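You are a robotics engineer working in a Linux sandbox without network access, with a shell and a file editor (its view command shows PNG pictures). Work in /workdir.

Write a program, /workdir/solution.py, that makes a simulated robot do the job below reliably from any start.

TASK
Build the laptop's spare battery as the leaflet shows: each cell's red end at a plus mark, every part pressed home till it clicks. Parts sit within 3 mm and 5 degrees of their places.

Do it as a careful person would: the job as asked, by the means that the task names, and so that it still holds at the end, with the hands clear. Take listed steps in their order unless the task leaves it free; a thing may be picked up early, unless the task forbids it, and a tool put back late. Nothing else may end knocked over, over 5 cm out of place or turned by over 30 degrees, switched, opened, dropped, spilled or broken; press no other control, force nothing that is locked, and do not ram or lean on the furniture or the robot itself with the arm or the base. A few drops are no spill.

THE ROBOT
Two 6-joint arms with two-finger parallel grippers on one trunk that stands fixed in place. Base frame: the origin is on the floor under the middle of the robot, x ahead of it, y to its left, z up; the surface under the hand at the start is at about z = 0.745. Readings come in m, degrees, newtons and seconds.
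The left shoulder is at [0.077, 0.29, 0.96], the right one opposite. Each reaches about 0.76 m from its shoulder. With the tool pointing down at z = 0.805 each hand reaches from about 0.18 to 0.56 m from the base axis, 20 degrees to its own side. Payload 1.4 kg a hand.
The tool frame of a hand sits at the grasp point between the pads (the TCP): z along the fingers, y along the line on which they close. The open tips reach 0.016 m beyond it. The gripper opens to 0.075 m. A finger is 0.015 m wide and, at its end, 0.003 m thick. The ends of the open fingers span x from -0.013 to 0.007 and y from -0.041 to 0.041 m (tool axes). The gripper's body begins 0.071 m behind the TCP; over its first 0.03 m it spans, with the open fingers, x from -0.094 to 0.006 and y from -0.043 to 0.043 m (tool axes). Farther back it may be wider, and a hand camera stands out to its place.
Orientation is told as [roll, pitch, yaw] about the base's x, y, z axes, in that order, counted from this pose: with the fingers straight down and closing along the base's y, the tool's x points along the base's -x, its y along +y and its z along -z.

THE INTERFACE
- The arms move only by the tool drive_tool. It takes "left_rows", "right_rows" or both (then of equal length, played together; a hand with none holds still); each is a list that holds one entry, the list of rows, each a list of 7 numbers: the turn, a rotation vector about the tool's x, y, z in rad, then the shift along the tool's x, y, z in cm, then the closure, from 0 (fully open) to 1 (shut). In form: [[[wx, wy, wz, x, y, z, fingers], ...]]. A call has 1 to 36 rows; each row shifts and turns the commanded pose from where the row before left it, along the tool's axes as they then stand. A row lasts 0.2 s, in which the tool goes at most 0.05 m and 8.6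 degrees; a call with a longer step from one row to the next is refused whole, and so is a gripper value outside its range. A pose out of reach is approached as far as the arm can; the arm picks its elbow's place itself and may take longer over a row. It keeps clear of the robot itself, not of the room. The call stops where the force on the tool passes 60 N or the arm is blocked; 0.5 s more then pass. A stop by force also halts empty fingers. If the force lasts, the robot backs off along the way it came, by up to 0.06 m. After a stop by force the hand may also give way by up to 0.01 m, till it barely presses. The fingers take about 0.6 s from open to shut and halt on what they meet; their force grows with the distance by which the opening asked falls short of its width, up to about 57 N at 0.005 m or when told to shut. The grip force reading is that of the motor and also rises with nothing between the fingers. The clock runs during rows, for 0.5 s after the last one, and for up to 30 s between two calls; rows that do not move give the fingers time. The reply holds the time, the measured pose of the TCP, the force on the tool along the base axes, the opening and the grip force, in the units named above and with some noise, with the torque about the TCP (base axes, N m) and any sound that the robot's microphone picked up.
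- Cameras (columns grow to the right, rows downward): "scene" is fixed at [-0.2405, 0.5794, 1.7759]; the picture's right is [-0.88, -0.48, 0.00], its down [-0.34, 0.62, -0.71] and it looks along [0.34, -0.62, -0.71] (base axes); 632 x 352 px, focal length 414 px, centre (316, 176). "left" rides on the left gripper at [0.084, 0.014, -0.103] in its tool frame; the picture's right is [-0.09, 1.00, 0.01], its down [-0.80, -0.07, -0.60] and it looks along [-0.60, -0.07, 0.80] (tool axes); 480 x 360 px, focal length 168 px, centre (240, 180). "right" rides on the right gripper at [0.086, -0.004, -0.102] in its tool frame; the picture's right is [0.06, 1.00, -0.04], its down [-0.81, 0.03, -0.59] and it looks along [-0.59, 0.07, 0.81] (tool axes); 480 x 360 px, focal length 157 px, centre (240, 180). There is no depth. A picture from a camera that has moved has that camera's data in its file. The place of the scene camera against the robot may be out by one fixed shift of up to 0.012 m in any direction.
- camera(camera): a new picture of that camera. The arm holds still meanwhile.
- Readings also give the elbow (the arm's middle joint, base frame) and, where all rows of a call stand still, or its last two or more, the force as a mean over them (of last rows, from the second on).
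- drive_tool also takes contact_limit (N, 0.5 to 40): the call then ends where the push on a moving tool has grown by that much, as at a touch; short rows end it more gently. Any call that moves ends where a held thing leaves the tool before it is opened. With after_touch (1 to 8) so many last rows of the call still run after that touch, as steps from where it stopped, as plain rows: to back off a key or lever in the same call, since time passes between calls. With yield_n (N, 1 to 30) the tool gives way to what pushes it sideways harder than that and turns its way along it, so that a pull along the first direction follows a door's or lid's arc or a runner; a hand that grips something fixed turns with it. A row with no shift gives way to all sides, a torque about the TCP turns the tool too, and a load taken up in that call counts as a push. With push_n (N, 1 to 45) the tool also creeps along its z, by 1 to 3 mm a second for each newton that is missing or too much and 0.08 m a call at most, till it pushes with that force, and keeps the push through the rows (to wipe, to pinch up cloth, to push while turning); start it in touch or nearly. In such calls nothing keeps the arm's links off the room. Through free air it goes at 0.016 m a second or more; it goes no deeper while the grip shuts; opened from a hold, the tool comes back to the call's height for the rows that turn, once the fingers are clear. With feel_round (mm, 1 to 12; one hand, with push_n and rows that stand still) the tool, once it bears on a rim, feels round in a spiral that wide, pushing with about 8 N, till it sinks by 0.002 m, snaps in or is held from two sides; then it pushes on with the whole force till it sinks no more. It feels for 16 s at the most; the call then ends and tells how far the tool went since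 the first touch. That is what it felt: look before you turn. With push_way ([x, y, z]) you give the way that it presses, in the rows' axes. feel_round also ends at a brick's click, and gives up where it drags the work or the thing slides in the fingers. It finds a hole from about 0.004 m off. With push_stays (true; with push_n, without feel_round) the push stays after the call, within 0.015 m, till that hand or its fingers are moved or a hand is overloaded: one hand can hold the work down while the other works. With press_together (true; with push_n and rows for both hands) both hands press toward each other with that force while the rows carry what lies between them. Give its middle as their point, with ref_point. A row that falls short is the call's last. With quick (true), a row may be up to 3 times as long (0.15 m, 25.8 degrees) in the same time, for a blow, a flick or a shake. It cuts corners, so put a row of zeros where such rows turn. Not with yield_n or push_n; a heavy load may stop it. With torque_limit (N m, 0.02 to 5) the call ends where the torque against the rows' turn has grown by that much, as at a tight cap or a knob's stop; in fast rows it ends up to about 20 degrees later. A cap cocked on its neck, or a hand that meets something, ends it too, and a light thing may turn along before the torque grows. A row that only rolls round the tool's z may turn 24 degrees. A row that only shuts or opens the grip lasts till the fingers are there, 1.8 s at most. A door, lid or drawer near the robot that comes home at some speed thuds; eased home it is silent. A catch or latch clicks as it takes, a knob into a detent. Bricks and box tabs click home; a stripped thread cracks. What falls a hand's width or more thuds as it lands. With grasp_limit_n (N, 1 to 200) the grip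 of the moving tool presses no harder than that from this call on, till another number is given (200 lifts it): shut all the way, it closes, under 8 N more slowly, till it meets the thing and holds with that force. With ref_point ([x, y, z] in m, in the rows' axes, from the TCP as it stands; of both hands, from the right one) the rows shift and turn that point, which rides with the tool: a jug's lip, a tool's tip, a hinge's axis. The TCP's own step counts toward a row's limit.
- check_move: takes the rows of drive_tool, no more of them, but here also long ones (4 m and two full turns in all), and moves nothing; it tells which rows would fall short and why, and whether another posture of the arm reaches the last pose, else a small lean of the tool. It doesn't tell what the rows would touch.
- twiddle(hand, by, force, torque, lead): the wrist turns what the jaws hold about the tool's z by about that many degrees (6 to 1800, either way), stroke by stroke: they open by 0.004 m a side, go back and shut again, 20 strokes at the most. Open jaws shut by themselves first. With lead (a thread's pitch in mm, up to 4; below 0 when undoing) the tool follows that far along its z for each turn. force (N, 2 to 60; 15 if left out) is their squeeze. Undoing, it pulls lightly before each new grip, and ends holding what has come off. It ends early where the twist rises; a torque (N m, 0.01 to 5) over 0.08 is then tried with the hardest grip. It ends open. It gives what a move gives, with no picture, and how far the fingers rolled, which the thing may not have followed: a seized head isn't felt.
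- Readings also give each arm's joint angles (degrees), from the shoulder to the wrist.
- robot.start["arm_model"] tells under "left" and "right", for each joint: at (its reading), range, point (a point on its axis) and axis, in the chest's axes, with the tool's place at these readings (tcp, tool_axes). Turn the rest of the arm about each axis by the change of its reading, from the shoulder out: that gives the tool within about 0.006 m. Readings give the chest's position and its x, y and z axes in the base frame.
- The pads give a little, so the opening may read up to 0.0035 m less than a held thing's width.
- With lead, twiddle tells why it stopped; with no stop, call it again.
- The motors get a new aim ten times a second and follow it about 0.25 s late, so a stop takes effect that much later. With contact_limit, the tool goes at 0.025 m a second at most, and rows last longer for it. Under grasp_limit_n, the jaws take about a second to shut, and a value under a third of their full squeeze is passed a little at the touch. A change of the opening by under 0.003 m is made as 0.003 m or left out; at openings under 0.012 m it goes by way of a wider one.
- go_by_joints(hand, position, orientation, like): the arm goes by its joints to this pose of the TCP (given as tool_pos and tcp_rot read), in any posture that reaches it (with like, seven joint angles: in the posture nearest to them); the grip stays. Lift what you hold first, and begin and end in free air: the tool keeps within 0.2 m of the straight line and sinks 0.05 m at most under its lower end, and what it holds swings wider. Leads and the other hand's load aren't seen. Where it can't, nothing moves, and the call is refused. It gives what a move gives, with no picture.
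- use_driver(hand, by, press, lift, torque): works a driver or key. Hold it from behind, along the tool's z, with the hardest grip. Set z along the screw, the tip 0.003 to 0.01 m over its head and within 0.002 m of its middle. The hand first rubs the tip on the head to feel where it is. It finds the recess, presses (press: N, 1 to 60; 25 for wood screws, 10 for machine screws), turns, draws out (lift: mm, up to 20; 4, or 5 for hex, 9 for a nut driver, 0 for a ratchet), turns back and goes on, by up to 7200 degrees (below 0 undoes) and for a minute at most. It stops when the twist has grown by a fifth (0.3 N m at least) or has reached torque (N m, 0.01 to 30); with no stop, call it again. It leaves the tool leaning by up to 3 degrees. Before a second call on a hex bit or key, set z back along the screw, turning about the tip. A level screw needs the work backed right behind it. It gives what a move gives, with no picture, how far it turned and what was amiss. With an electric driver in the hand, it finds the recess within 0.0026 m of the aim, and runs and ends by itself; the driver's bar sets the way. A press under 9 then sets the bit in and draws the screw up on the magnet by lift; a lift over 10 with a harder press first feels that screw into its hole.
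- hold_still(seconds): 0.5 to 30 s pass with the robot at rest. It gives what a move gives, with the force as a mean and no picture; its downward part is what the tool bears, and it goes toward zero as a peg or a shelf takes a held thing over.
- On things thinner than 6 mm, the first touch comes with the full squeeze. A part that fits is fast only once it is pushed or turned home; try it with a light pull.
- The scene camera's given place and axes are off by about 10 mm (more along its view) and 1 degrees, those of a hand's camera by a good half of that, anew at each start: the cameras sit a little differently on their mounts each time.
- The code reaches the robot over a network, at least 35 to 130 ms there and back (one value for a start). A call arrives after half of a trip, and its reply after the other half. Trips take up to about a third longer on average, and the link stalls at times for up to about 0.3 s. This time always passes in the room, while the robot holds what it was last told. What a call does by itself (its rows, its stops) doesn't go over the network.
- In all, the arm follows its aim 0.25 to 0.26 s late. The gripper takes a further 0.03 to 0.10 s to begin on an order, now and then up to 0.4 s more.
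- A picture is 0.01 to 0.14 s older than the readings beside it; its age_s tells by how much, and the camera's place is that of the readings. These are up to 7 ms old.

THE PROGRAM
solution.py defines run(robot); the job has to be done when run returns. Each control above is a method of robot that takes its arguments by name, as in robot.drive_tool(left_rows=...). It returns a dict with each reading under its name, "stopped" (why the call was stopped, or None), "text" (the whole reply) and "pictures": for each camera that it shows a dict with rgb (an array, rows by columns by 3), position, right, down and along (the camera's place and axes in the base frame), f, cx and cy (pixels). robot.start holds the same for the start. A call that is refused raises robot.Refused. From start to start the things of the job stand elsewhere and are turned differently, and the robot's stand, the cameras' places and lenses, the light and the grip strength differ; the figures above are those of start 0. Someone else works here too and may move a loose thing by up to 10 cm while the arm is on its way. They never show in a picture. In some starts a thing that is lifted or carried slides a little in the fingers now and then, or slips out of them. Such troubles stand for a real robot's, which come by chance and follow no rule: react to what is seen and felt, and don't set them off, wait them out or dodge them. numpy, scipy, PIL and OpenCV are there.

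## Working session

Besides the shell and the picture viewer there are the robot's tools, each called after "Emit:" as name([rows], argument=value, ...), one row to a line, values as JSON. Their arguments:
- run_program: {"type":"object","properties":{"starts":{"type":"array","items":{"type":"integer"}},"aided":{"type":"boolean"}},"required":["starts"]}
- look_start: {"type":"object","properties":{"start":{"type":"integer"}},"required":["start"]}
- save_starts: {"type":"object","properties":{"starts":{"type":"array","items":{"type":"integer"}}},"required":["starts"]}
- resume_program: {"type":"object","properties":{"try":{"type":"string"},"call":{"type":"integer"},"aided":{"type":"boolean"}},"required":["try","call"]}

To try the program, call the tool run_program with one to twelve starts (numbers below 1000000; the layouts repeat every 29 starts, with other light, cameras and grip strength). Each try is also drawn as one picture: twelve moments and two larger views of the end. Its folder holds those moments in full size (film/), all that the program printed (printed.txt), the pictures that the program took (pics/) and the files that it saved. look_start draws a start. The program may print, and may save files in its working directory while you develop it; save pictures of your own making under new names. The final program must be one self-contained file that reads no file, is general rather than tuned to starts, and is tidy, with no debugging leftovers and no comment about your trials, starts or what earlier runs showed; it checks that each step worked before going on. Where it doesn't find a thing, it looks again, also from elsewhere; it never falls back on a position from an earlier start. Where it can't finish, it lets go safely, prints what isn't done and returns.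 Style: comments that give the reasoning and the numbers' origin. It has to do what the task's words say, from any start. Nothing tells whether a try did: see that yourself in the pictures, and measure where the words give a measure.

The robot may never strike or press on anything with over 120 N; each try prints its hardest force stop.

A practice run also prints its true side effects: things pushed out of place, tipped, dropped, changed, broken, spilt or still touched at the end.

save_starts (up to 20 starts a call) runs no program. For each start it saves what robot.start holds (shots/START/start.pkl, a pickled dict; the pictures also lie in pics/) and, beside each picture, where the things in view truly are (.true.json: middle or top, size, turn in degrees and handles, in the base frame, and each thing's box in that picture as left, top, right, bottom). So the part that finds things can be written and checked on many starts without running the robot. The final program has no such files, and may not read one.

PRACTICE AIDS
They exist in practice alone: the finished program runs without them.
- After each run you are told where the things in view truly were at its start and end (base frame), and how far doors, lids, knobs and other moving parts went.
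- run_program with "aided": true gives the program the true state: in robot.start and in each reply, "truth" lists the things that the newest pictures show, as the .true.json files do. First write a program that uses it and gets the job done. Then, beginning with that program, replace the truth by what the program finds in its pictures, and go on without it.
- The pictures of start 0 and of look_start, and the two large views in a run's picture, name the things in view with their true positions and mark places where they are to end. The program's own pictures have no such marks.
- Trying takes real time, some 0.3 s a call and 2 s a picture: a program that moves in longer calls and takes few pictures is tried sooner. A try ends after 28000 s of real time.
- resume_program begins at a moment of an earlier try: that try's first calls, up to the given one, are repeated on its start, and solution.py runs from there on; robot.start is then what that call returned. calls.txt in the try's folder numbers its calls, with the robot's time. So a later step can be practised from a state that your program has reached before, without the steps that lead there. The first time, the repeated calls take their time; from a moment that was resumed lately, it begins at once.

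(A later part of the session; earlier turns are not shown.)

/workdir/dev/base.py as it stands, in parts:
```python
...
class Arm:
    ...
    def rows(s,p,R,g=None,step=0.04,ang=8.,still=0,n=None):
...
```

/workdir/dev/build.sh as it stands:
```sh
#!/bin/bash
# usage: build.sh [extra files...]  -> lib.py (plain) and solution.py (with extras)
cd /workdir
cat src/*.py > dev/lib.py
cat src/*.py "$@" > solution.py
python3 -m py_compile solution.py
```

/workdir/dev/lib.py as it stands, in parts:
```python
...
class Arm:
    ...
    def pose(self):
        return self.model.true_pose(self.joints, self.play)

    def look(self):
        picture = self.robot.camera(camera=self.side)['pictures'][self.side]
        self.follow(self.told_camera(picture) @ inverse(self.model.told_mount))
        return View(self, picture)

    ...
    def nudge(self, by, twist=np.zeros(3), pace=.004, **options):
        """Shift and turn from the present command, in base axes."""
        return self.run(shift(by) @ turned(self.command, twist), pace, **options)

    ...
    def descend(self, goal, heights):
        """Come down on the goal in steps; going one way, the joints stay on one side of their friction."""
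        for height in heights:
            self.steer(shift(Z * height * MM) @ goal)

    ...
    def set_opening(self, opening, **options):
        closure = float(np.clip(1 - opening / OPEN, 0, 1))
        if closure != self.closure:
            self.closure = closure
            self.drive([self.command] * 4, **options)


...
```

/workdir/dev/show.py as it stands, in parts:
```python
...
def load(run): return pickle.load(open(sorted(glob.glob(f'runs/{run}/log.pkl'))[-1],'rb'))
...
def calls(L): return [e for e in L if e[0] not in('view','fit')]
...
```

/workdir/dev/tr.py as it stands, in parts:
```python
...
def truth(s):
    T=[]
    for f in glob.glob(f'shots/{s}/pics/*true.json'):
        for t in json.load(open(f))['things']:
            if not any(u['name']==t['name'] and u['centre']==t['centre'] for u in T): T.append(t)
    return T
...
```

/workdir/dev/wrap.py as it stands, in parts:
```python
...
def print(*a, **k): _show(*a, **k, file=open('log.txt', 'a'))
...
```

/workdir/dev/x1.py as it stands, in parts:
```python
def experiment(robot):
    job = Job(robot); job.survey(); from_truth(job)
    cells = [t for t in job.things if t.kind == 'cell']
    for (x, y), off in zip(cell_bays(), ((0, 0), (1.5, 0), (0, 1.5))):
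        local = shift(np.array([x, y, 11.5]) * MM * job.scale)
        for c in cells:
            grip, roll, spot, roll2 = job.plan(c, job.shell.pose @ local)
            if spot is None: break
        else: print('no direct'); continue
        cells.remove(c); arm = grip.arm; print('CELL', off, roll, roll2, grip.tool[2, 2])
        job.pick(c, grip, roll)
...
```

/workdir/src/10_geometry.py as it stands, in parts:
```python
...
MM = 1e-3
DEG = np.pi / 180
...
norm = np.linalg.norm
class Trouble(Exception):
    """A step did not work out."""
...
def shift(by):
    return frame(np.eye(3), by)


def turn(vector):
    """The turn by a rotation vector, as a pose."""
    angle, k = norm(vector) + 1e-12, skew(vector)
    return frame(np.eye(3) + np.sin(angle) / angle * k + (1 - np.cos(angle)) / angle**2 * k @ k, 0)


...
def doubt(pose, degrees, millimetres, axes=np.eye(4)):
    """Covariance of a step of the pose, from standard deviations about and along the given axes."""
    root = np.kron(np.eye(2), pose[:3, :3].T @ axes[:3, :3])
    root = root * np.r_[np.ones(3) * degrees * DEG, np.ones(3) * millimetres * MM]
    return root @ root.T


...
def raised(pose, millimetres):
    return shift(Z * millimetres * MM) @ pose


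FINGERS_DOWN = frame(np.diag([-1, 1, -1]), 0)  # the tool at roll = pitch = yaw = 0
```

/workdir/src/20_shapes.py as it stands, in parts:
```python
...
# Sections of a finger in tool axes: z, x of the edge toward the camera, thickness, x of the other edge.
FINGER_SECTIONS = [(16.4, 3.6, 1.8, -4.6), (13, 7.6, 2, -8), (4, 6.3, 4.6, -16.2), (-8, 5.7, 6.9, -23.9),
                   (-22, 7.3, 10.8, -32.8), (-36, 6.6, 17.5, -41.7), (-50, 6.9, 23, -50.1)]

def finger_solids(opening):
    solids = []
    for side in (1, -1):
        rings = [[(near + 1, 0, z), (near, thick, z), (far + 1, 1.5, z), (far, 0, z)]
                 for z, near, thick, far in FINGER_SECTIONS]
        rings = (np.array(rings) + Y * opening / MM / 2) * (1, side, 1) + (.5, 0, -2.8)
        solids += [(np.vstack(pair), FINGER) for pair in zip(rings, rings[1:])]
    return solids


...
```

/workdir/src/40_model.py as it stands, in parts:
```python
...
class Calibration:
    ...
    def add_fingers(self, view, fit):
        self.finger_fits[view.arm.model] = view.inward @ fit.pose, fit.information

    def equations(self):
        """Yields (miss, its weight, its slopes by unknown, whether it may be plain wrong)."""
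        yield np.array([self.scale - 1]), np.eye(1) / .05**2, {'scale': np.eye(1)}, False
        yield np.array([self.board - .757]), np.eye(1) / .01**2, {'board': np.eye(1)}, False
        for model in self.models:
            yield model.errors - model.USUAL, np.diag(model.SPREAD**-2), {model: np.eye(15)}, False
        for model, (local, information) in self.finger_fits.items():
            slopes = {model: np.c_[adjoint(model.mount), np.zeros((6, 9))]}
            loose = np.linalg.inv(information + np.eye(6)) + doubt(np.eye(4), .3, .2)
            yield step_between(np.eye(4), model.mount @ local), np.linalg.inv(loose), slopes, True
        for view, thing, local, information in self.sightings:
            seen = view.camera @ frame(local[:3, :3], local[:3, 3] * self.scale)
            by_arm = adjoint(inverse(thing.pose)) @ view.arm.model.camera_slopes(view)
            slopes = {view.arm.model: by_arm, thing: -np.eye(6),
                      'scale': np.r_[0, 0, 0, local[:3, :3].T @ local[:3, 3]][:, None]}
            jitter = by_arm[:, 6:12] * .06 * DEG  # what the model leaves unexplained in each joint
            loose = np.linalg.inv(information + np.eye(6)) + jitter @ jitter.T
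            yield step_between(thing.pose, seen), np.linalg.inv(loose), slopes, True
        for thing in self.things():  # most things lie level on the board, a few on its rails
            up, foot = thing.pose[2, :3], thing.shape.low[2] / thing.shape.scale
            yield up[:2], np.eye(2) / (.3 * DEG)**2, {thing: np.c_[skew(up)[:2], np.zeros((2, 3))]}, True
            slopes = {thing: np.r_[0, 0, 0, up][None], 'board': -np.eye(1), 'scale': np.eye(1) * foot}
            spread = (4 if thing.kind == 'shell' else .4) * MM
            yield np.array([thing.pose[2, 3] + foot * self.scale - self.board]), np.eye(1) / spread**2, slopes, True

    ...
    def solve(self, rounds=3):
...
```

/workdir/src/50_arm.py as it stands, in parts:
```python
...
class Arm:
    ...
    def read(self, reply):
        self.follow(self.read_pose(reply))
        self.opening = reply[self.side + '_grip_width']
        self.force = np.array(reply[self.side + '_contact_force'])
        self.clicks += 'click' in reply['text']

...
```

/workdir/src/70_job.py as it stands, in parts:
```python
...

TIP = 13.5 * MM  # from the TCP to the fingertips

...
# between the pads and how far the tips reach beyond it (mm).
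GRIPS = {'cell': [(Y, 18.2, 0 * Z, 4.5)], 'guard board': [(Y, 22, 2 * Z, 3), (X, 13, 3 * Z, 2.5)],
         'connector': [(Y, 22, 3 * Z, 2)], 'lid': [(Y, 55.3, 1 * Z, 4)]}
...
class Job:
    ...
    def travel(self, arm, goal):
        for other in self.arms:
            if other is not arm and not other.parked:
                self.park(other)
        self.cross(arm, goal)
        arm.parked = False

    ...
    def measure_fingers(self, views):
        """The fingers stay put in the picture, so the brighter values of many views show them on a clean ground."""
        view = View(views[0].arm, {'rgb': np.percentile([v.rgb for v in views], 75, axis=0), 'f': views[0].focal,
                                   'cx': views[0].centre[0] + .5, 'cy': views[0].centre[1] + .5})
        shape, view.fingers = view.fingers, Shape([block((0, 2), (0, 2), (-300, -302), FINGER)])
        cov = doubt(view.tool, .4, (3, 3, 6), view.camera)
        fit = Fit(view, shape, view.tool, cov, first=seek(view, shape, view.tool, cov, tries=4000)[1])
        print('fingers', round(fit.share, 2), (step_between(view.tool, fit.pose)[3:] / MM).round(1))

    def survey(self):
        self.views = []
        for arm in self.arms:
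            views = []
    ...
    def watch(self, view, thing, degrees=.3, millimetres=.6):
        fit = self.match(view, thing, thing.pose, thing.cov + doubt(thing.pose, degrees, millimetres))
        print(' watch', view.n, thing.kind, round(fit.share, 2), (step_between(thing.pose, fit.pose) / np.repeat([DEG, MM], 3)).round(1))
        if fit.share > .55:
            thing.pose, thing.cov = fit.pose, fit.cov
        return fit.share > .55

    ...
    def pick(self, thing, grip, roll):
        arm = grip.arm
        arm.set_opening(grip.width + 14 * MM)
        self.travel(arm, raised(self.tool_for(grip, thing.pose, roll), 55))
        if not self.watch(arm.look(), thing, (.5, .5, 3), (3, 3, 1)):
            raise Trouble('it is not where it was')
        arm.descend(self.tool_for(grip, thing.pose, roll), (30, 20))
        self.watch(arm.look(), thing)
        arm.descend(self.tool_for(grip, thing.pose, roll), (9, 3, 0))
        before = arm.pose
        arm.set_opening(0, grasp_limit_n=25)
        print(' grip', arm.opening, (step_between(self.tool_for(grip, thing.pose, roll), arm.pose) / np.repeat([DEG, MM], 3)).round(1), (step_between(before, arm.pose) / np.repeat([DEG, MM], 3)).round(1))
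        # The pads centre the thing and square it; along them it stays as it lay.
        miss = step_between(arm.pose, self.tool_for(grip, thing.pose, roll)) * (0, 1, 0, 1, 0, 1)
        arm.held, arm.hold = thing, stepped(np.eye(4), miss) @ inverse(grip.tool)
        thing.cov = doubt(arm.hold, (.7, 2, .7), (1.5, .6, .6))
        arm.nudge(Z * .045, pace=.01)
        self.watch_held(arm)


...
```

View /workdir/v/a.png

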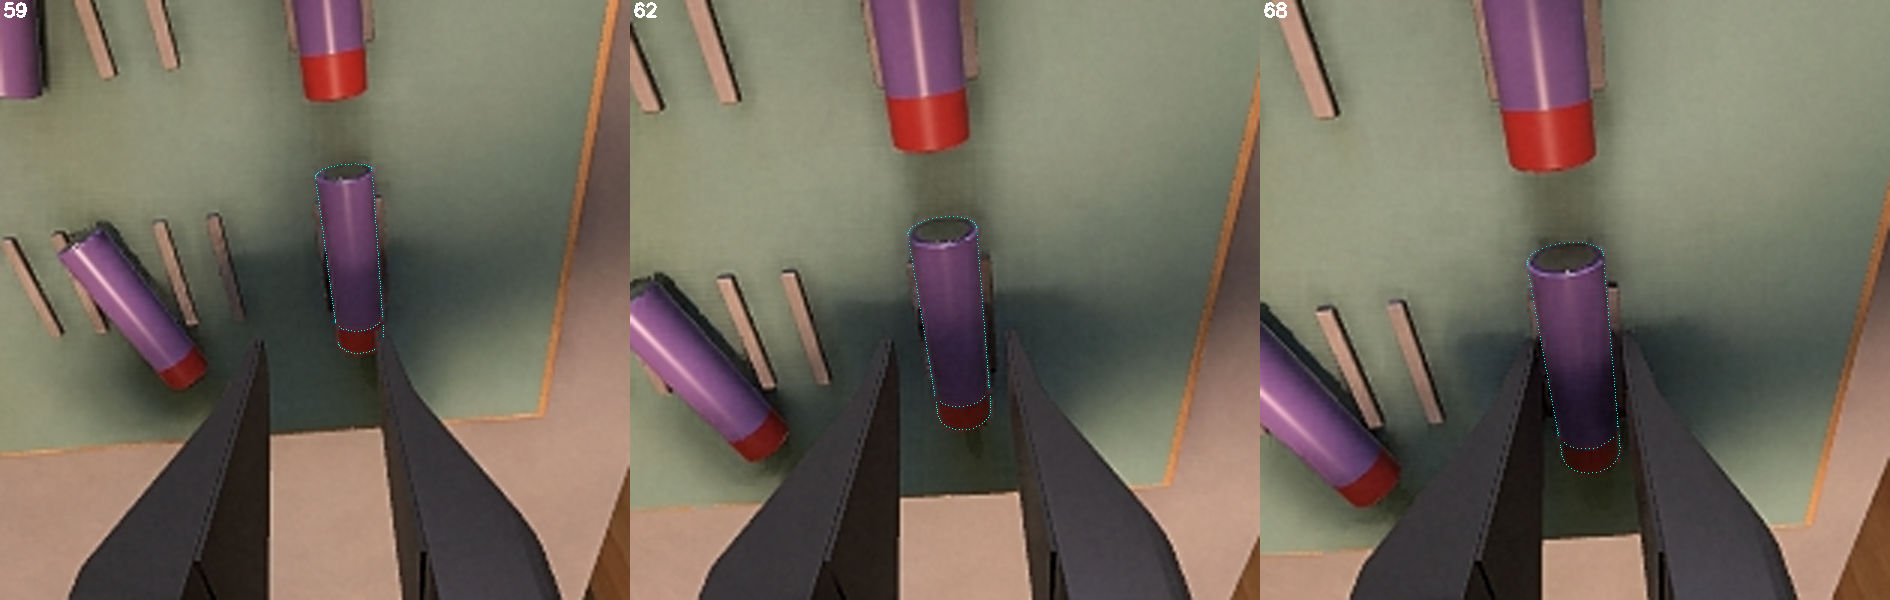

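```bash
cd /workdir && cat > dev/ed.py <<'E'
def sub(f,*pairs):
    s=open(f).read()
    for a,b in zip(pairs[::2],pairs[1::2]):
        assert s.count(a)==1,(s.count(a),a)
        s=s.replace(a,b)
    open(f,'w').write(s)
def between(f,a,b,new):
    s=open(f).read();i=s.index(a);j=s.index(b,i+1) if b else len(s)
    open(f,'w').write(s[:i]+new+s[j:])
E
python3 - <<'E'
from dev.ed import *
between('src/20_shapes.py','FINGER_SECTIONS = [','\n\ndef finger_solids','''FINGER_SECTIONS = [(16, 4.1, 1.8, -4.1), (12.6, 8.1, 2, -7.5), (3.6, 6.8, 4.6, -15.7), (-8.4, 6.2, 6.9, -23.4),
                   (-22.4, 7.8, 10.8, -32.3), (-36.4, 7.1, 17.5, -41.2), (-50.4, 7.4, 23, -49.6)]
''')
sub('src/20_shapes.py'," + (.5, 0, -2.8)","")
sub('src/50_arm.py',"z - 2.8","z")
sub('src/40_model.py',"np.linalg.inv(loose), slopes, True\n        for view","np.linalg.inv(loose), slopes, False\n        for view","doubt(np.eye(4), .3, .2)","doubt(np.eye(4), .3, .1)")
sub('src/70_job.py',"TIP = 13.5","TIP = 16","0 * Z, 4.5","0 * Z, 3.5",
"[3:] / MM).round(1))\n\n    def survey","[3:] / MM).round(1))\n        self.calibration.add_fingers(view, fit)\n        self.calibration.solve()\n\n    def survey",
"        # The pads centre","        if not -4 * MM < arm.opening - grip.width < 2 * MM:\n            raise Trouble('the fingers did not close on it')\n        # The pads centre")
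E
dev/build.sh dev/aid.py dev/x1.py dev/wrap.py
```

```text
(no output)
```

Emit:
run_program(starts=[0], aided=true)

```text
start 0: the program ran to its end; ended at 106 s after 67 calls; force stops 0; side effects: bp board is still touched; picture: runs/012_start0/film.png
truly, at the start (base frame, m): battery cell middle [0.326, 0.294, 0.765], turned 86.0 degrees; battery cell middle [0.411, 0.298, 0.765], turned 105.0 degrees; battery cell middle [0.522, 0.273, 0.765], turned -19.0 degrees; battery cell middle [0.319, 0.205, 0.765], turned 86.0 degrees; battery cell middle [0.403, 0.188, 0.765], turned -115.0 degrees; battery cell middle [0.489, 0.172, 0.765], turned 0.0 degrees; guard board middle [0.375, -0.304, 0.764], turned 49.0 degrees; battery connector middle [0.265, -0.253, 0.763], turned 106.0 degrees; battery lid middle [0.447, -0.357, 0.765], turned -84.0 degrees; battery shell middle [0.414, -0.024, 0.769], turned -94.0 degrees; teal battery work board middle [0.375, -0.024, 0.753], turned -94.0 degrees; battery leaflet middle [0.715, -0.085, 0.878], turned -85.0 degrees
truly, at the end (base frame, m): battery cell middle [0.326, 0.294, 0.765], turned 86.0 degrees; battery cell middle [0.41, 0.298, 0.765], turned 105.0 degrees; battery cell middle [0.523, 0.274, 0.765], turned -19.0 degrees; battery cell middle [0.319, 0.205, 0.765], turned 86.0 degrees; battery cell middle [0.402, 0.188, 0.765], turned -115.0 degrees; battery cell middle [0.489, 0.173, 0.765], turned 0.0 degrees; guard board middle [0.375, -0.304, 0.764], turned 49.0 degrees; battery connector middle [0.265, -0.253, 0.763], turned 92.0 degrees; battery lid middle [0.447, -0.357, 0.765], turned -84.0 degrees; teal battery work board middle [0.375, -0.024, 0.753], turned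 -94.0 degrees; battery shell middle [0.414, -0.024, 0.769], turned -94.0 degrees
Traceback (most recent call last):
  File "solution.py", line 1104, in run
    try: _run(ROBOT)
         ~~~~^^^^^^^
  File "solution.py", line 1052, in experiment
    job.pick(c, grip, roll)
    ~~~~~~~~^^^^^^^^^^^^^^^
  File "solution.py", line 1006, in pick
    raise Trouble('the fingers did not close on it')
<run_path>.Trouble: the fingers did not close on it
```

```bash
cd /workdir && cat runs/012*/log.txt | cut -c1-330
```

```text
shell [0.89 0.65 0.72 0.64 0.2  0.22]
0.89 0.92 0.98 0.88 0.94 0.88 0.91 0.96 0.77 fingers 0.73 [0.3 0.5 2.9]
left [-0.42  0.34  0.22 -1.55 -2.88 -1.24 -0.    0.54 -0.06  2.84  1.02  0.05  1.38  5.24 -0.14] 1.0275796614554575
0.84 0.87 0.89 0.82 0.91 0.95 0.91 0.95 0.94 fingers 0.74 [ 0.3  0.  -0.8]
right [-0.05 -0.11 -0.12  3.09 -4.77  5.78  1.28  0.37 -0.03 -2.21 -1.49  2.02  6.04  9.09 -0.13] 1.0235565665401296
gauge [-0.2 15.3 -2.3] 1.5423200493496267 [-0.14651403 -0.31315565] 1.028225806451613
CELL (0, 0) 0.0 0.0 -1.0
 watch 60 cell 0.87 [ 0.  -0.2  1.6 -2.3 13.6 -1.6]
 watch 63 cell 0.9 [-0.  -0.3  0.1  0.2 -0.2  0.6]
 grip 0.0247 [ 0.1 -0.  -0.1  0.5  0.3  1.3] [ 0.2 -0.  -0.3 -0.2  0.3  0.7]
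Traceback (most recent call last):
  File "solution.py", line 1104, in run
    try: _run(ROBOT)
         ~~~~^^^^^^^
  File "solution.py", line 1052, in experiment
    job.pick(c, grip, roll)
    ~~~~~~~~^^^^^^^^^^^^^^^
  File "solution.py", line 1006, in pick
    raise Trouble('the fingers did not close on it')
<run_path>.Trouble: the fingers did not close on it

cpu 4
```

```bash
cd /workdir && cat > dev/c.py <<'E'
from dev.show import *
C=calls(load(sys.argv[1]))
for n in range(int(sys.argv[2]),min(len(C),int(sys.argv[3])+1)):
    e=C[n];r=e[2]
    if e[0]=='drive_tool':
        k=list(e[1]);s=k[0][:-5];rows=np.array(e[1][k[0]][0]);p=np.array(r[s+'_tool_pos'])
        T=[t for t in r.get('truth',[]) if t['name'].split()[-1] in('cell','connector','lid') or t['name']=='guard board'];t=min(T,key=lambda t:norm(t['centre']-p)) if T else None
        print(n,s[0],{a:e[1][a] for a in k[1:]} or '',len(rows),(rows.sum(0)[3:6]*10).round(1),r['time'],(p*1e3).round(1),r[s+'_tcp_rot'],r[s+'_grip_width'],r[s+'_contact_force'],t and (t['centre'],t['yaw'],t['tilt']))
E
python3 -m dev.c 012_start0 61 67;  python3 -m dev.show 012_start0 60-63 8 190,100,300,220
```

```text
61 l  7 [ 3.2 12.3 24.9] 99.7 [330.5 297.7 809.9] [-4.1, 0.2, 85.2] 0.0324 [-0.1, 0.4, 0.3] ([0.326, 0.294, 0.765], 86.0, 0)
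62 l  4 [ 0.6  3.6 12.5] 101.0 [327.  297.  797.4] [-4.0, -0.1, 85.8] 0.0324 [-1.1, -0.1, 1.5] ([0.326, 0.294, 0.765], 86.0, 0)
64 l  3 [-0.3  0.4 10. ] 102.3 [327.5 296.5 786.8] [-3.6, -0.1, 85.6] 0.0324 [0.0, -0.2, -0.3] ([0.326, 0.294, 0.765], 86.0, 0)
65 l  2 [-0.4  0.4  6.1] 103.3 [327.4 296.8 781.1] [-3.5, 0.0, 85.7] 0.0324 [0.0, -0.5, 0.3] ([0.326, 0.294, 0.765], 86.0, 0)
66 l  1 [-0.7  0.2  3.5] 104.1 [327.6 297.3 777.1] [-3.6, -0.1, 85.6] 0.0324 [-0.4, 0.9, 1.7] ([0.326, 0.294, 0.765], 86.0, 0)
67 l {'grasp_limit_n': 25} 4 [0. 0. 0.] 106.1 [327.3 298.  776.4] [-3.8, -0.1, 86.0] 0.0247 [-1.1, 0.3, 0.0] ([0.326, 0.294, 0.765], 86.0, 0)
```

View /workdir/v/a.png

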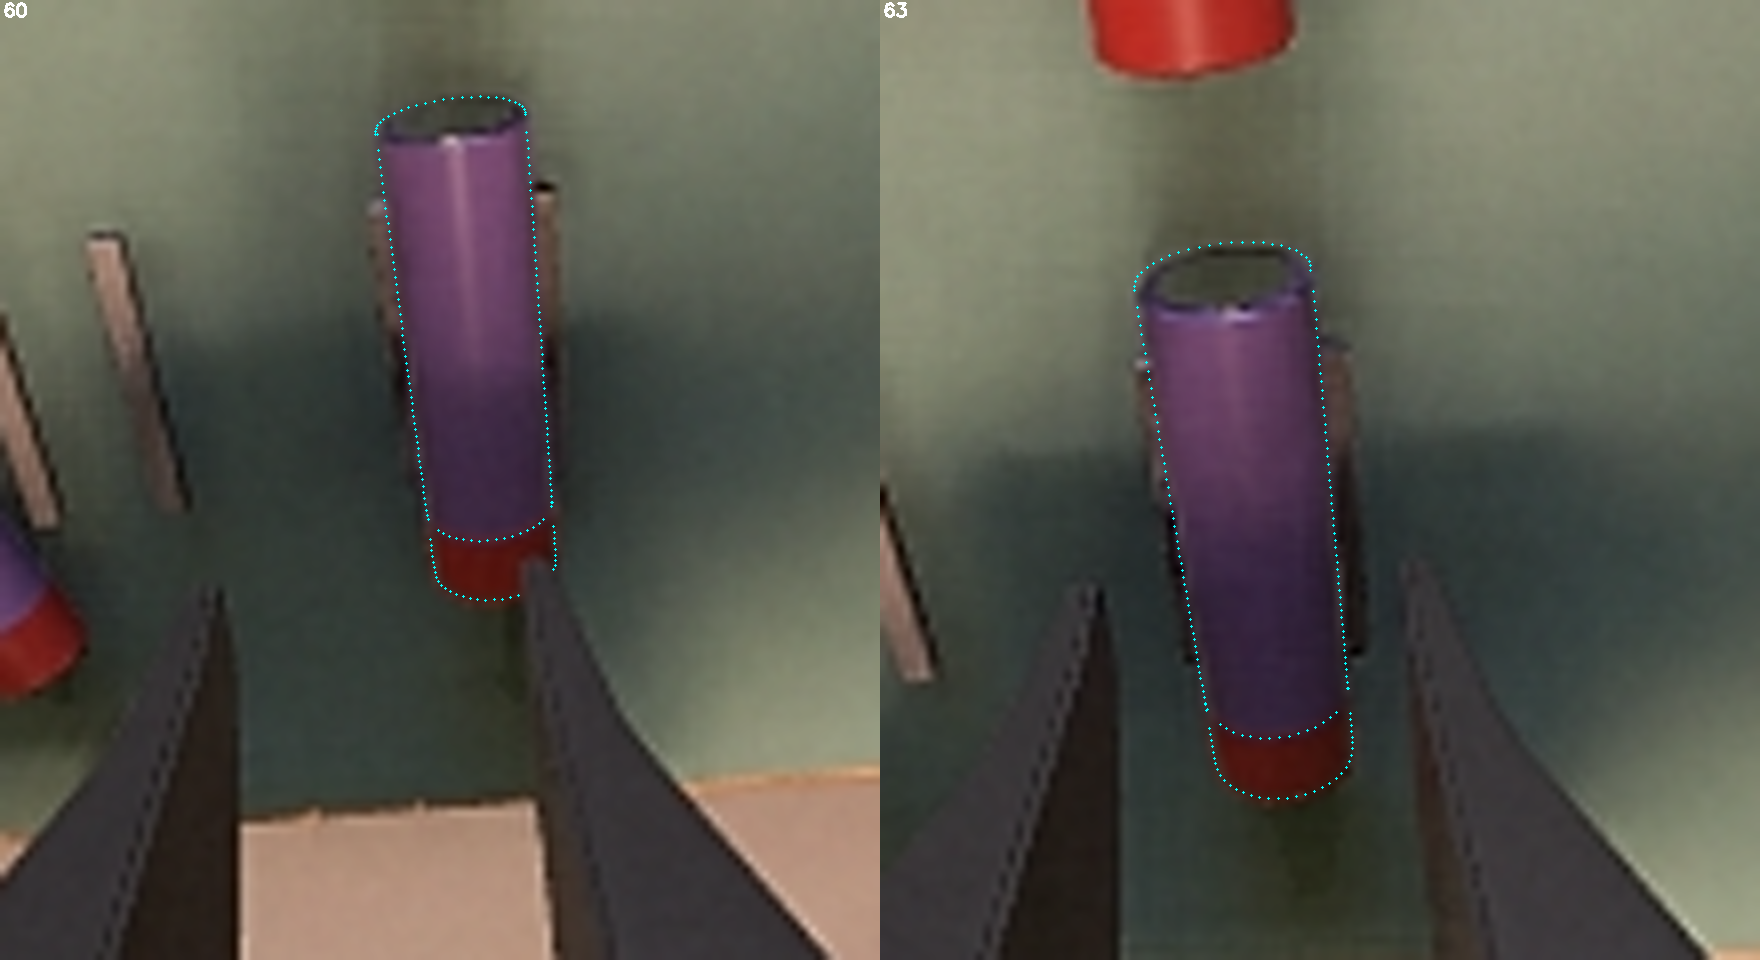

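```bash
cd /workdir && python3 - <<'E'
from dev.ed import *
sub('src/70_job.py',"0 * Z, 3.5","0 * Z, 1.")
sub('dev/x1.py',"    cells = [t","""    for arm in job.arms[::-1]:
        arm.set_opening(0)
        g = lambda: job.shell.pose @ shift(np.array([-20 * arm.sign, 0, 11]) * MM * job.scale + TIP * Z) @ turn((90 - 70 * arm.sign) * DEG * Z) @ FINGERS_DOWN
        job.travel(arm, raised(g(), 25)); arm.descend(g(), (14, 9)); job.watch(arm.look(), job.shell, .5, 1.5); arm.descend(g(), (5,))
        for i in range(9):
            arm.nudge(-Z * .0015, rest=2); print('(%.1f %.1f)' % ((arm.pose[2, 3] - g()[2, 3]) / MM, eval(ROBOT.last[arm.side + '_mean force'].__str__())[2]), end=' ')
        print(); arm.nudge(Z * .04, pace=.01)
    cells = [t""")
from dev.tr import *
B={}
for s in range(20):
    T=truth(s);a=[t for t in T if 'shell' in t['name']][0]['size'][0];sc=a/.248
    for t in T:
        if 'battery' in t['name'] or 'guard' in t['name']: B.setdefault(t['name'],[]).append([(np.array(t['size'])-.0005)/sc*1e3,(np.array(t['size'])+.0005)/sc*1e3])
for k,v in B.items(): v=np.array(v);print(k,v[:,0].max(0),v[:,1].min(0))
E
dev/build.sh dev/aid.py dev/x1.py dev/wrap.py
```

```text
battery cell [64.85 18.16 18.16] [64.98 18.24 18.24]
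guard board [17.86 39.95 14.8 ] [17.99 40.02 15.05]
battery connector [14.37 21.94 17.5 ] [14.38 22.1  17.56]
battery lid [253.85  55.39  18.39] [253.35  55.5   18.5 ]
battery shell [247.51  49.92  17.5 ] [248.49  50.09  17.56]
teal battery work board [865.87 338.03  15.63] [780.5  295.92  14.1 ]
battery leaflet [446.51 204.89 281.53] [408.96 188.19 258.21]
```

Emit:
run_program(starts=[0], aided=true)

```text
start 0: the program ran to its end; ended at 350 s after 240 calls; force stops 0; side effects: bp cell3 is still touched; picture: runs/013_start0/film.png
truly, at the start (base frame, m): battery cell middle [0.326, 0.294, 0.765], turned 86.0 degrees; battery cell middle [0.411, 0.298, 0.765], turned 105.0 degrees; battery cell middle [0.522, 0.273, 0.765], turned -19.0 degrees; battery cell middle [0.319, 0.205, 0.765], turned 86.0 degrees; battery cell middle [0.403, 0.188, 0.765], turned -115.0 degrees; battery cell middle [0.489, 0.172, 0.765], turned 0.0 degrees; guard board middle [0.375, -0.304, 0.764], turned 49.0 degrees; battery connector middle [0.265, -0.253, 0.763], turned 106.0 degrees; battery lid middle [0.447, -0.357, 0.765], turned -84.0 degrees; battery shell middle [0.414, -0.024, 0.769], turned -94.0 degrees; teal battery work board middle [0.375, -0.024, 0.753], turned -94.0 degrees; battery leaflet middle [0.715, -0.085, 0.878], turned -85.0 degrees
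truly, at the end (base frame, m): battery cell middle [0.435, 0.029, 0.793], turned -97.0 degrees; battery cell middle [0.427, -0.041, 0.799], turned -96.0 degrees; battery cell middle [0.419, -0.112, 0.795], turned -95.0 degrees; battery cell middle [0.32, 0.204, 0.765], turned 86.0 degrees; battery cell middle [0.402, 0.188, 0.765], turned -115.0 degrees; battery cell middle [0.489, 0.173, 0.765], turned 0.0 degrees; guard board middle [0.375, -0.304, 0.764], turned 49.0 degrees; battery connector middle [0.266, -0.254, 0.763], turned 106.0 degrees; battery lid middle [0.447, -0.357, 0.765], turned -84.0 degrees; battery shell middle [0.412, -0.059, 0.789], turned -97.0 degrees; teal battery work board middle [0.376, -0.024, 0.753], turned -94.0 degrees; battery leaflet middle [0.715, -0.085, 0.878], turned -85.0 degrees
```

```bash
cd /workdir && tail -n +6 runs/013*/log.txt | cut -c1-330
```

```text
gauge [-0.8 15.4 -2.2] 1.5759810774254959 [-0.20521229 -0.37779603] 1.028225806451613
 watch 62 shell 0.92 [-0.6  0.  -0.   0.1  0.2  0.3]
(4.6 0.2) (3.0 0.3) (1.7 0.5) (0.6 0.9) (0.6 2.1) (0.5 2.3) (0.4 2.7) (0.4 2.4) (0.2 5.0) 
 watch 81 shell 0.93 [ 0.5 -0.2 -0.1 -0.5 -1.3 -0.4]
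(2.5 0.3) (1.7 0.0) (0.4 1.3) (0.4 1.7) (0.3 3.2) (0.2 4.0) (-0.0 3.7) (-0.1 3.9) (-0.2 4.7) 
CELL (0, 0) 0.0 0.0 -1.0
 watch 96 cell 0.92 [ 0.  -0.1  1.9 -2.1 13.  -1.3]
 watch 99 cell 0.9 [-0.  -0.4 -0.2 -0.  -0.2 -0.5]
 grip 0.0176 [-0.2 -0.2 -0.3 -0.3  0.   1. ] [-0.1  0.   0.1  0.2  0.3  0.5]
 watch 105 cell 0.92 [ 0.  -0.8  0.   0.  -0.   0.3]
 watch 109 cell 0.97 [ 0.   0.1 -0.  -0.   0.1  0.2]
 watch 109 shell 0.85 [-0.1  0.3  0.1 -0.8  0.2 -1. ]
 watch 112 cell 0.97 [ 0.   0.1 -0.  -0.  -0.   0.1]
 watch 112 shell 0.83 [-0.1  0.1 -0.   0.3 -0.   0.2]
  h 15 [ 0.1 -0.1 -0.2  0.8 -0.4 15.5] [-3.   1.6 -0.9] TRUE  [ 0.3  3.2 17.2] -1.0 1 shell [0.414, -0.024, 0.769] 0
  h 12 [-0.2  0.  -0.2  0.9  0.1 11.8] [-3.3  2.   0.1] TRUE  [ 0.3  3.2 14.2] -1.0 1 shell [0.414, -0.024, 0.769] 0
  h 9 [ 0.1  0.2 -0.1  0.8  1.5 10.2] [ 0.3  1.2 -0.1] TRUE  [ 0.2  4.2 12.2] -1.0 1 shell [0.414, -0.024, 0.769] 0
  h 6 [ 0.2  0.  -0.1  0.6  0.5  5.7] [ 1.4 -1.3 -0.2] TRUE  [0.3 3.2 7.2] -1.0 1 shell [0.414, -0.024, 0.769] 0
  h 4 [ 0.4 -0.1 -0.1  0.6  0.4  5.4] [ 2.3 -0.5  2.1] TRUE  [0.3 3.2 7.2] -1.0 1 shell [0.414, -0.024, 0.769] 0
  h 2 [ 0.3 -0.1 -0.1  0.4 -0.   4.4] [-3.2  1.5  0. ] TRUE  [0.3 3.2 7.2] -1.0 1 shell [0.414, -0.024, 0.769] 0
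  h 0 [ 0.3 -0.1 -0.1  0.8  0.1  4. ] [ 0.2 -0.3  2.8] TRUE  [0.3 2.2 7.2] -1.0 1 shell [0.415, -0.024, 0.769] 0
  h -2 [ 0.1  0.1 -0.1  0.6  0.3  3.5] [-0.7 -0.2  4.1] TRUE  [0.3 2.2 7.2] -1.0 1 shell [0.415, -0.024, 0.769] 0
 watch 121 cell 0.95 [ 0.   0.1 -0.  -0.   0.   0. ]
 watch 121 shell 0.8 [ 0.  -0.1 -0.   0.1  0.4 -0.7]
 TRUE open [0.3 3.1 7.2] -1.0 1 shell [0.415, -0.024, 0.769] 0
 watch 124 cell 0.98 [ 0.4 -0.9 -0.1  1.8 -1.8  4.2]
 TRUE up [-0.7  3.1  7.2] 0.0 1 shell [0.414, -0.024, 0.769] 0
  f 4 [ 0.2 -0.1  0.2 -0.4 -0.2 17.6] [-0.2 -0.4  4.4] TRUE  [-0.7  3.1  6.2] 0.0 7 shell [0.414, -0.024, 0.769] 0
   [130] ['heard: snap']
  f 8 [ 0.3 -0.1  0.2 -0.5  0.1 12.2] [-1.4  0.4  3.5] TRUE  [0.3 3.1 1.2] 0.0 7 shell [0.414, -0.023, 0.769] 0
  f 12 [ 0.1  0.   0.4 -0.4 -0.1  9. ] [-5.1  3.1 11.6] TRUE  [0.3 3.1 0.2] 0.0 9 shell [0.414, -0.023, 0.769] 0
  f 16 [ 0.2  0.5  0.6 -1.4  0.9  8.3] [-4.4  2.  17.3] TRUE  [0.3 3.1 0.2] 0.0 9 shell [0.414, -0.023, 0.769] 0
  f 20 [ 0.3  0.5  0.6 -1.6  0.8  7.4] [-5.6  0.9 19.9] TRUE  [0.3 3.1 1.2] 0.0 9 shell [0.414, -0.023, 0.768] 0
  f 25 [ 0.2  1.4  0.9 -1.2  1.1  6.4] [-4.8  0.7 23.2] TRUE  [0.3 3.1 1.2] 0.0 9 shell [0.414, -0.023, 0.768] 0
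  f 30 [ 0.1  1.5  0.9 -1.1  1.4  5.5] [-7.2  2.9 28.6] TRUE  [0.3 3.1 1.2] 0.0 9 shell [0.414, -0.023, 0.768] 0
  up 1.6  up 3.4  up 5.3  up 7.1  up 22.1 watch 141 shell 0.94 [-0.1  0.1 -0.  -0.4 -0.7  1.3]
 watch 141 cell 1.0 [-0.1  0.3  0.3 -2.9  0.8 -2.8]
 TRUE end [0.2 3.1 0.2] 0.0 9 shell [0.414, -0.023, 0.769] 0
CELL (1.5, 0) 0.0 0.0 -1.0
 watch 145 cell 0.94 [ 0.  -0.1  1.3  3.8 12.6  0.3]
 watch 148 cell 0.96 [-0.  -0.2  0.1  0.6  0.3 -1.3]
 grip 0.0178 [-0.2 -0.1 -0.2 -1.2 -0.3  0.7] [-0.4 -0.2 -0.1 -0.6  0.6  0.5]
 watch 154 cell 0.88 [ 0.   0.4 -0.1 -0.   0.  -0.1]
 watch 158 cell 0.97 [-0.   0.2 -0.   0.3  0.  -0.1]
 watch 158 shell 0.91 [-0.1 -0.   0.   1.   0.8  0.1]
 watch 161 cell 0.99 [-0.  -0.1  0.   0.1  0.  -0.1]
 watch 161 shell 0.92 [ 0.1 -0.1  0.1 -0.2  0.3  0.1]
  h 15 [-0.2  0.  -0.2  1.5 -1.3 14.2] [ 0.5  0.1 -0.1] TRUE  [ 2.6  0.4 15.2] -1.0 9 shell [0.414, -0.023, 0.769] 0
  h 12 [-0.  -0.1 -0.1  1.8 -0.6 14.5] [ 3.7 -4.   0.2] TRUE  [ 2.6  0.4 15.2] 0.0 9 shell [0.414, -0.023, 0.769] 0
  h 9 [-0.  -0.1 -0.1  1.8 -0.8 13.4] [ 1.6 -1.3  3.1] TRUE  [ 2.6  0.4 14.2] -1.0 9 shell [0.414, -0.023, 0.769] 0
  h 6 [-0.   0.  -0.2  1.5 -0.9 11.8] [ 1.6 -0.4  4.7] TRUE  [ 2.6  0.4 13.2] -1.0 10 shell [0.414, -0.023, 0.769] 0
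  h 4 [ 0.2  0.1  0.3  1.  -0.7  8.8] [ 0.5 -0.1  5. ] TRUE  [ 0.7 -0.7 10.2] -1.0 12 shell [0.415, -0.024, 0.769] 0
  h 2 [ 0.1  0.  -0.2  1.3 -0.9  6.7] [-1.9  2.7  4.6] TRUE  [ 0.7 -0.7  8.2] -1.0 14 shell [0.415, -0.024, 0.769] 0
  h 0 [ 0.3  0.  -0.2  1.4 -0.2  4.2] [-3.6  2.   8. ] TRUE  [-0.4  1.3  7.2] -1.0 15 shell [0.414, -0.025, 0.769] 0
  h -2 [ 0.1  0.1  0.   1.1 -0.4  3.6] [-6.2  5.6  9.9] TRUE  [-0.4  1.3  7.2] -1.0 15 shell [0.414, -0.025, 0.769] 0
 watch 170 cell 0.42 [-0.  -0.2 -0.1  0.2  0.2  0. ]
 watch 170 shell 0.88 [ 0.1 -0.2  0.1  1.3  0.1 -2.2]
 TRUE open [-0.4  1.3  7.2] -1.0 15 shell [0.415, -0.025, 0.769] 0
 watch 173 cell 0.86 [ 0.1 -4.7 -0.6  3.5  0.8  5.2]
 TRUE up [0.7 0.4 7.2] 0.0 15 shell [0.416, -0.025, 0.769] 0
  f 4 [ 0.7 -0.6  0.3  2.4  2.1 11.6] [ 0.1 -0.8  2.1] TRUE  [-0.3  0.3  7.2] 0.0 15 shell [0.416, -0.026, 0.769] 0
  f 8 [ 0.7 -0.6  0.4  2.5  2.3 10.3] [-1.8  0.3  5.8] TRUE  [-0.3  0.3  7.2] 0.0 15 shell [0.416, -0.026, 0.769] 0
  f 12 [ 0.9 -0.5  0.5  2.1  2.8  8.9] [-2.2  0.8 10.4] TRUE  [-0.4  1.3  7.2] 0.0 14 shell [0.416, -0.026, 0.769] 0
  f 16 [ 0.9 -0.4  0.6  2.1  2.8  7.8] [-3.   2.  13.2] TRUE  [-0.4  1.3  7.2] 0.0 14 shell [0.416, -0.026, 0.769] 0
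  f 20 [1.  0.1 0.7 2.2 3.5 7. ] [-3.5  1.4 17. ] TRUE  [-0.4  1.3  7.2] 0.0 14 shell [0.416, -0.026, 0.769] 0
  f 25 [1.2 0.9 0.8 1.8 3.5 5.4] [-5.7  2.3 22.6] TRUE  [-0.4  1.3  8.2] 0.0 14 shell [0.416, -0.026, 0.768] 0
  f 30 [1.1 1.4 1.2 2.2 4.  3.9] [-6.9  3.3 25.9] TRUE  [-0.4  1.3  7.2] 0.0 15 shell [0.416, -0.026, 0.768] 0
  up 1.9  up 3.2  up 4.7  up 6.5  up 14.2  up 28.2 watch 191 shell 0.46 [-0.1 -0.1 -0.3 -0.4 -3.1  3.2]
 watch 191 cell 0.33 [ 0.  -0.   0.8 -0.5  3.  -0. ]
 TRUE end [-0.4  1.3  6.2] 0.0 16 shell [0.418, -0.033, 0.79] 2
CELL (0, 1.5) 0.0 0.0 -0.9396926207859119
 watch 194 cell 0.87 [  0.    0.    1.9 -10.8   2.6  -3.2]
 watch 197 cell 0.84 [-0.   0.2 -0.1 -1.2 -0.2  1.5]
 grip 0.0176 [ 0.1 -0.2  0.4  1.   0.3  1.2] [ 0.2 -0.2  0.6 -0.5  0.3  0.1]
 watch 203 cell 0.93 [-0.   0.6 -0.  -0.1 -0.1 -0. ]
 watch 207 cell 0.78 [ 0.   0.2 -0.1  0.1  0.1 -0.1]
 watch 207 shell 0.67 [-0.2 -0.4  0.3  0.   4.9  1.9]
 watch 210 cell 0.2 [-0.   0.1 -0.  -0.  -0.1  0. ]
 watch 210 shell 0.68 [ 0.  -0.2  0.   0.1  0.3 -0.9]
  h 15 [-0.3 -1.3 -0.8  8.   1.   5.9] [-0.8  0.9  3. ] TRUE  [ 0.1 -1.9  7.2] -1.0 15 shell [0.42, -0.032, 0.769] 0
  h 12 [-0.  -1.4 -0.8  7.2  1.5  6.9] [-2.8  0.7 -1. ] TRUE  [ 0.1 -1.9  7.2] -1.0 15 shell [0.42, -0.032, 0.769] 0
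  h 9 [ 0.1 -1.2 -0.8  6.3  1.6  7. ] [ 0.2 -1.8  0.4] TRUE  [ 0.1 -1.9  7.2] -1.0 15 shell [0.42, -0.032, 0.769] 0
  h 6 [ 0.3 -0.9 -0.6  4.4  1.2  6.3] [-4.5  1.4 -1.3] TRUE  [ 0.1 -1.9  7.2] -1.0 15 shell [0.42, -0.031, 0.769] 0
  h 4 [ 0.3 -0.5 -0.3  3.   1.3  6.4] [-0.1 -2.6  2.4] TRUE  [ 0.1 -1.9  7.2] -1.0 15 shell [0.42, -0.029, 0.769] 0
  h 2 [ 0.  -0.   0.4 -3.4  5.   6.7] [ 3.1 -4.4  2. ] TRUE  [ 0.  -0.9  7.2] -1.0 16 shell [0.424, -0.022, 0.769] 0
  h 0 [ 0.   0.1  0.6 -4.1  5.4  5.5] [0.5 0.8 4.5] TRUE  [ 0.  -0.9  7.2] -1.0 16 shell [0.424, -0.022, 0.769] 0
  h -2 [ 0.2  0.4  0.7 -3.2  5.1  4.9] [ 1.1 -0.8  9.1] TRUE  [ 0.  -0.9  7.2] -1.0 15 shell [0.424, -0.022, 0.769] 0
 watch 219 cell 0.35 [-0.  -0.   0.1  0.  -0.1 -0.1]
 watch 219 shell 0.42 [-0.2  0.4  0.6 -1.3  0.7 -1.9]
   [220] ["left hand out of reach, approached as far as the arm can: row 1 (row 1: the arm can't take that pose from this posture; short by 0.0 m and 3.0 degrees)"]
 TRUE open [ 0.  -0.9  7.2] -1.0 15 shell [0.424, -0.022, 0.769] 0
 watch 222 cell 0.52 [ 0.  -1.1 -1.   0.1 -0.7  0.3]
 TRUE up [ 0.1 -2.9  7.2] 1.0 13 shell [0.42, -0.021, 0.769] 0
  f 4 [-0.4  1.2  0.6 -5.8  1.4 17.7] [-1.6  4.3  3.5] TRUE  [ 3.9  2.2 14.2] 2.0 14 shell [0.418, -0.021, 0.769] 5
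  f 8 [-1.6  2.4  0.9 -5.8 -3.2  5.6] [-3.   4.7  4.7] TRUE  [ 1.1 -1.9  4.2] 3.0 1 shell [0.417, -0.023, 0.769] 4
  f 12 [-1.8  3.   1.  -4.7 -3.1  4.5] [-2.7  7.4  8.3] TRUE  [ 1.1 -1.9  4.2] 3.0 0 shell [0.417, -0.024, 0.769] 4
  f 16 [-2.4  3.8  1.4 -4.2 -3.2  2.7] [-4.2  8.8 12.5] TRUE  [ 0.1 -1.9  3.2] 3.0 1 shell [0.417, -0.024, 0.769] 4
  f 20 [-2.4  4.8  1.7 -3.9 -2.8  0.4] [-4.8 10.5 15.5] TRUE  [ 0.1 -1.9  2.2] 3.0 2 shell [0.417, -0.024, 0.769] 4
  f 25 [-2.6  6.   2.1 -2.9 -2.7 -1.1] [-4.3 11.  20.6] TRUE  [ 0.1 -2.9  2.2] 3.0 2 shell [0.418, -0.024, 0.769] 4
  f 30 [-3.   7.4  2.6 -1.8 -2.1 -2.8] [-4.8 12.  24.5] TRUE  [ 1.1 -2.9  2.2] 3.0 2 shell [0.418, -0.024, 0.768] 4
  up 1.5  up 3.2  up 4.9  up 5.9  up 8.6  up 29.8 watch 240 shell 0.17 [ 0.   0.2 -0.6 -0.1  2.4 -3. ]
 watch 240 cell 0.51 [-0.  -0.2 -2.5  0.1 -3.6  0.8]
 TRUE end [-70.1   1.5   7.2] 0.0 16 shell [0.412, -0.058, 0.789] 3
cpu 8
```

```bash
cd /workdir && RAW=1 python3 -m dev.show 013_start0 112,121,124,141,161,170,173,191 4 180,80,300,230
```

```text
(no output)
```

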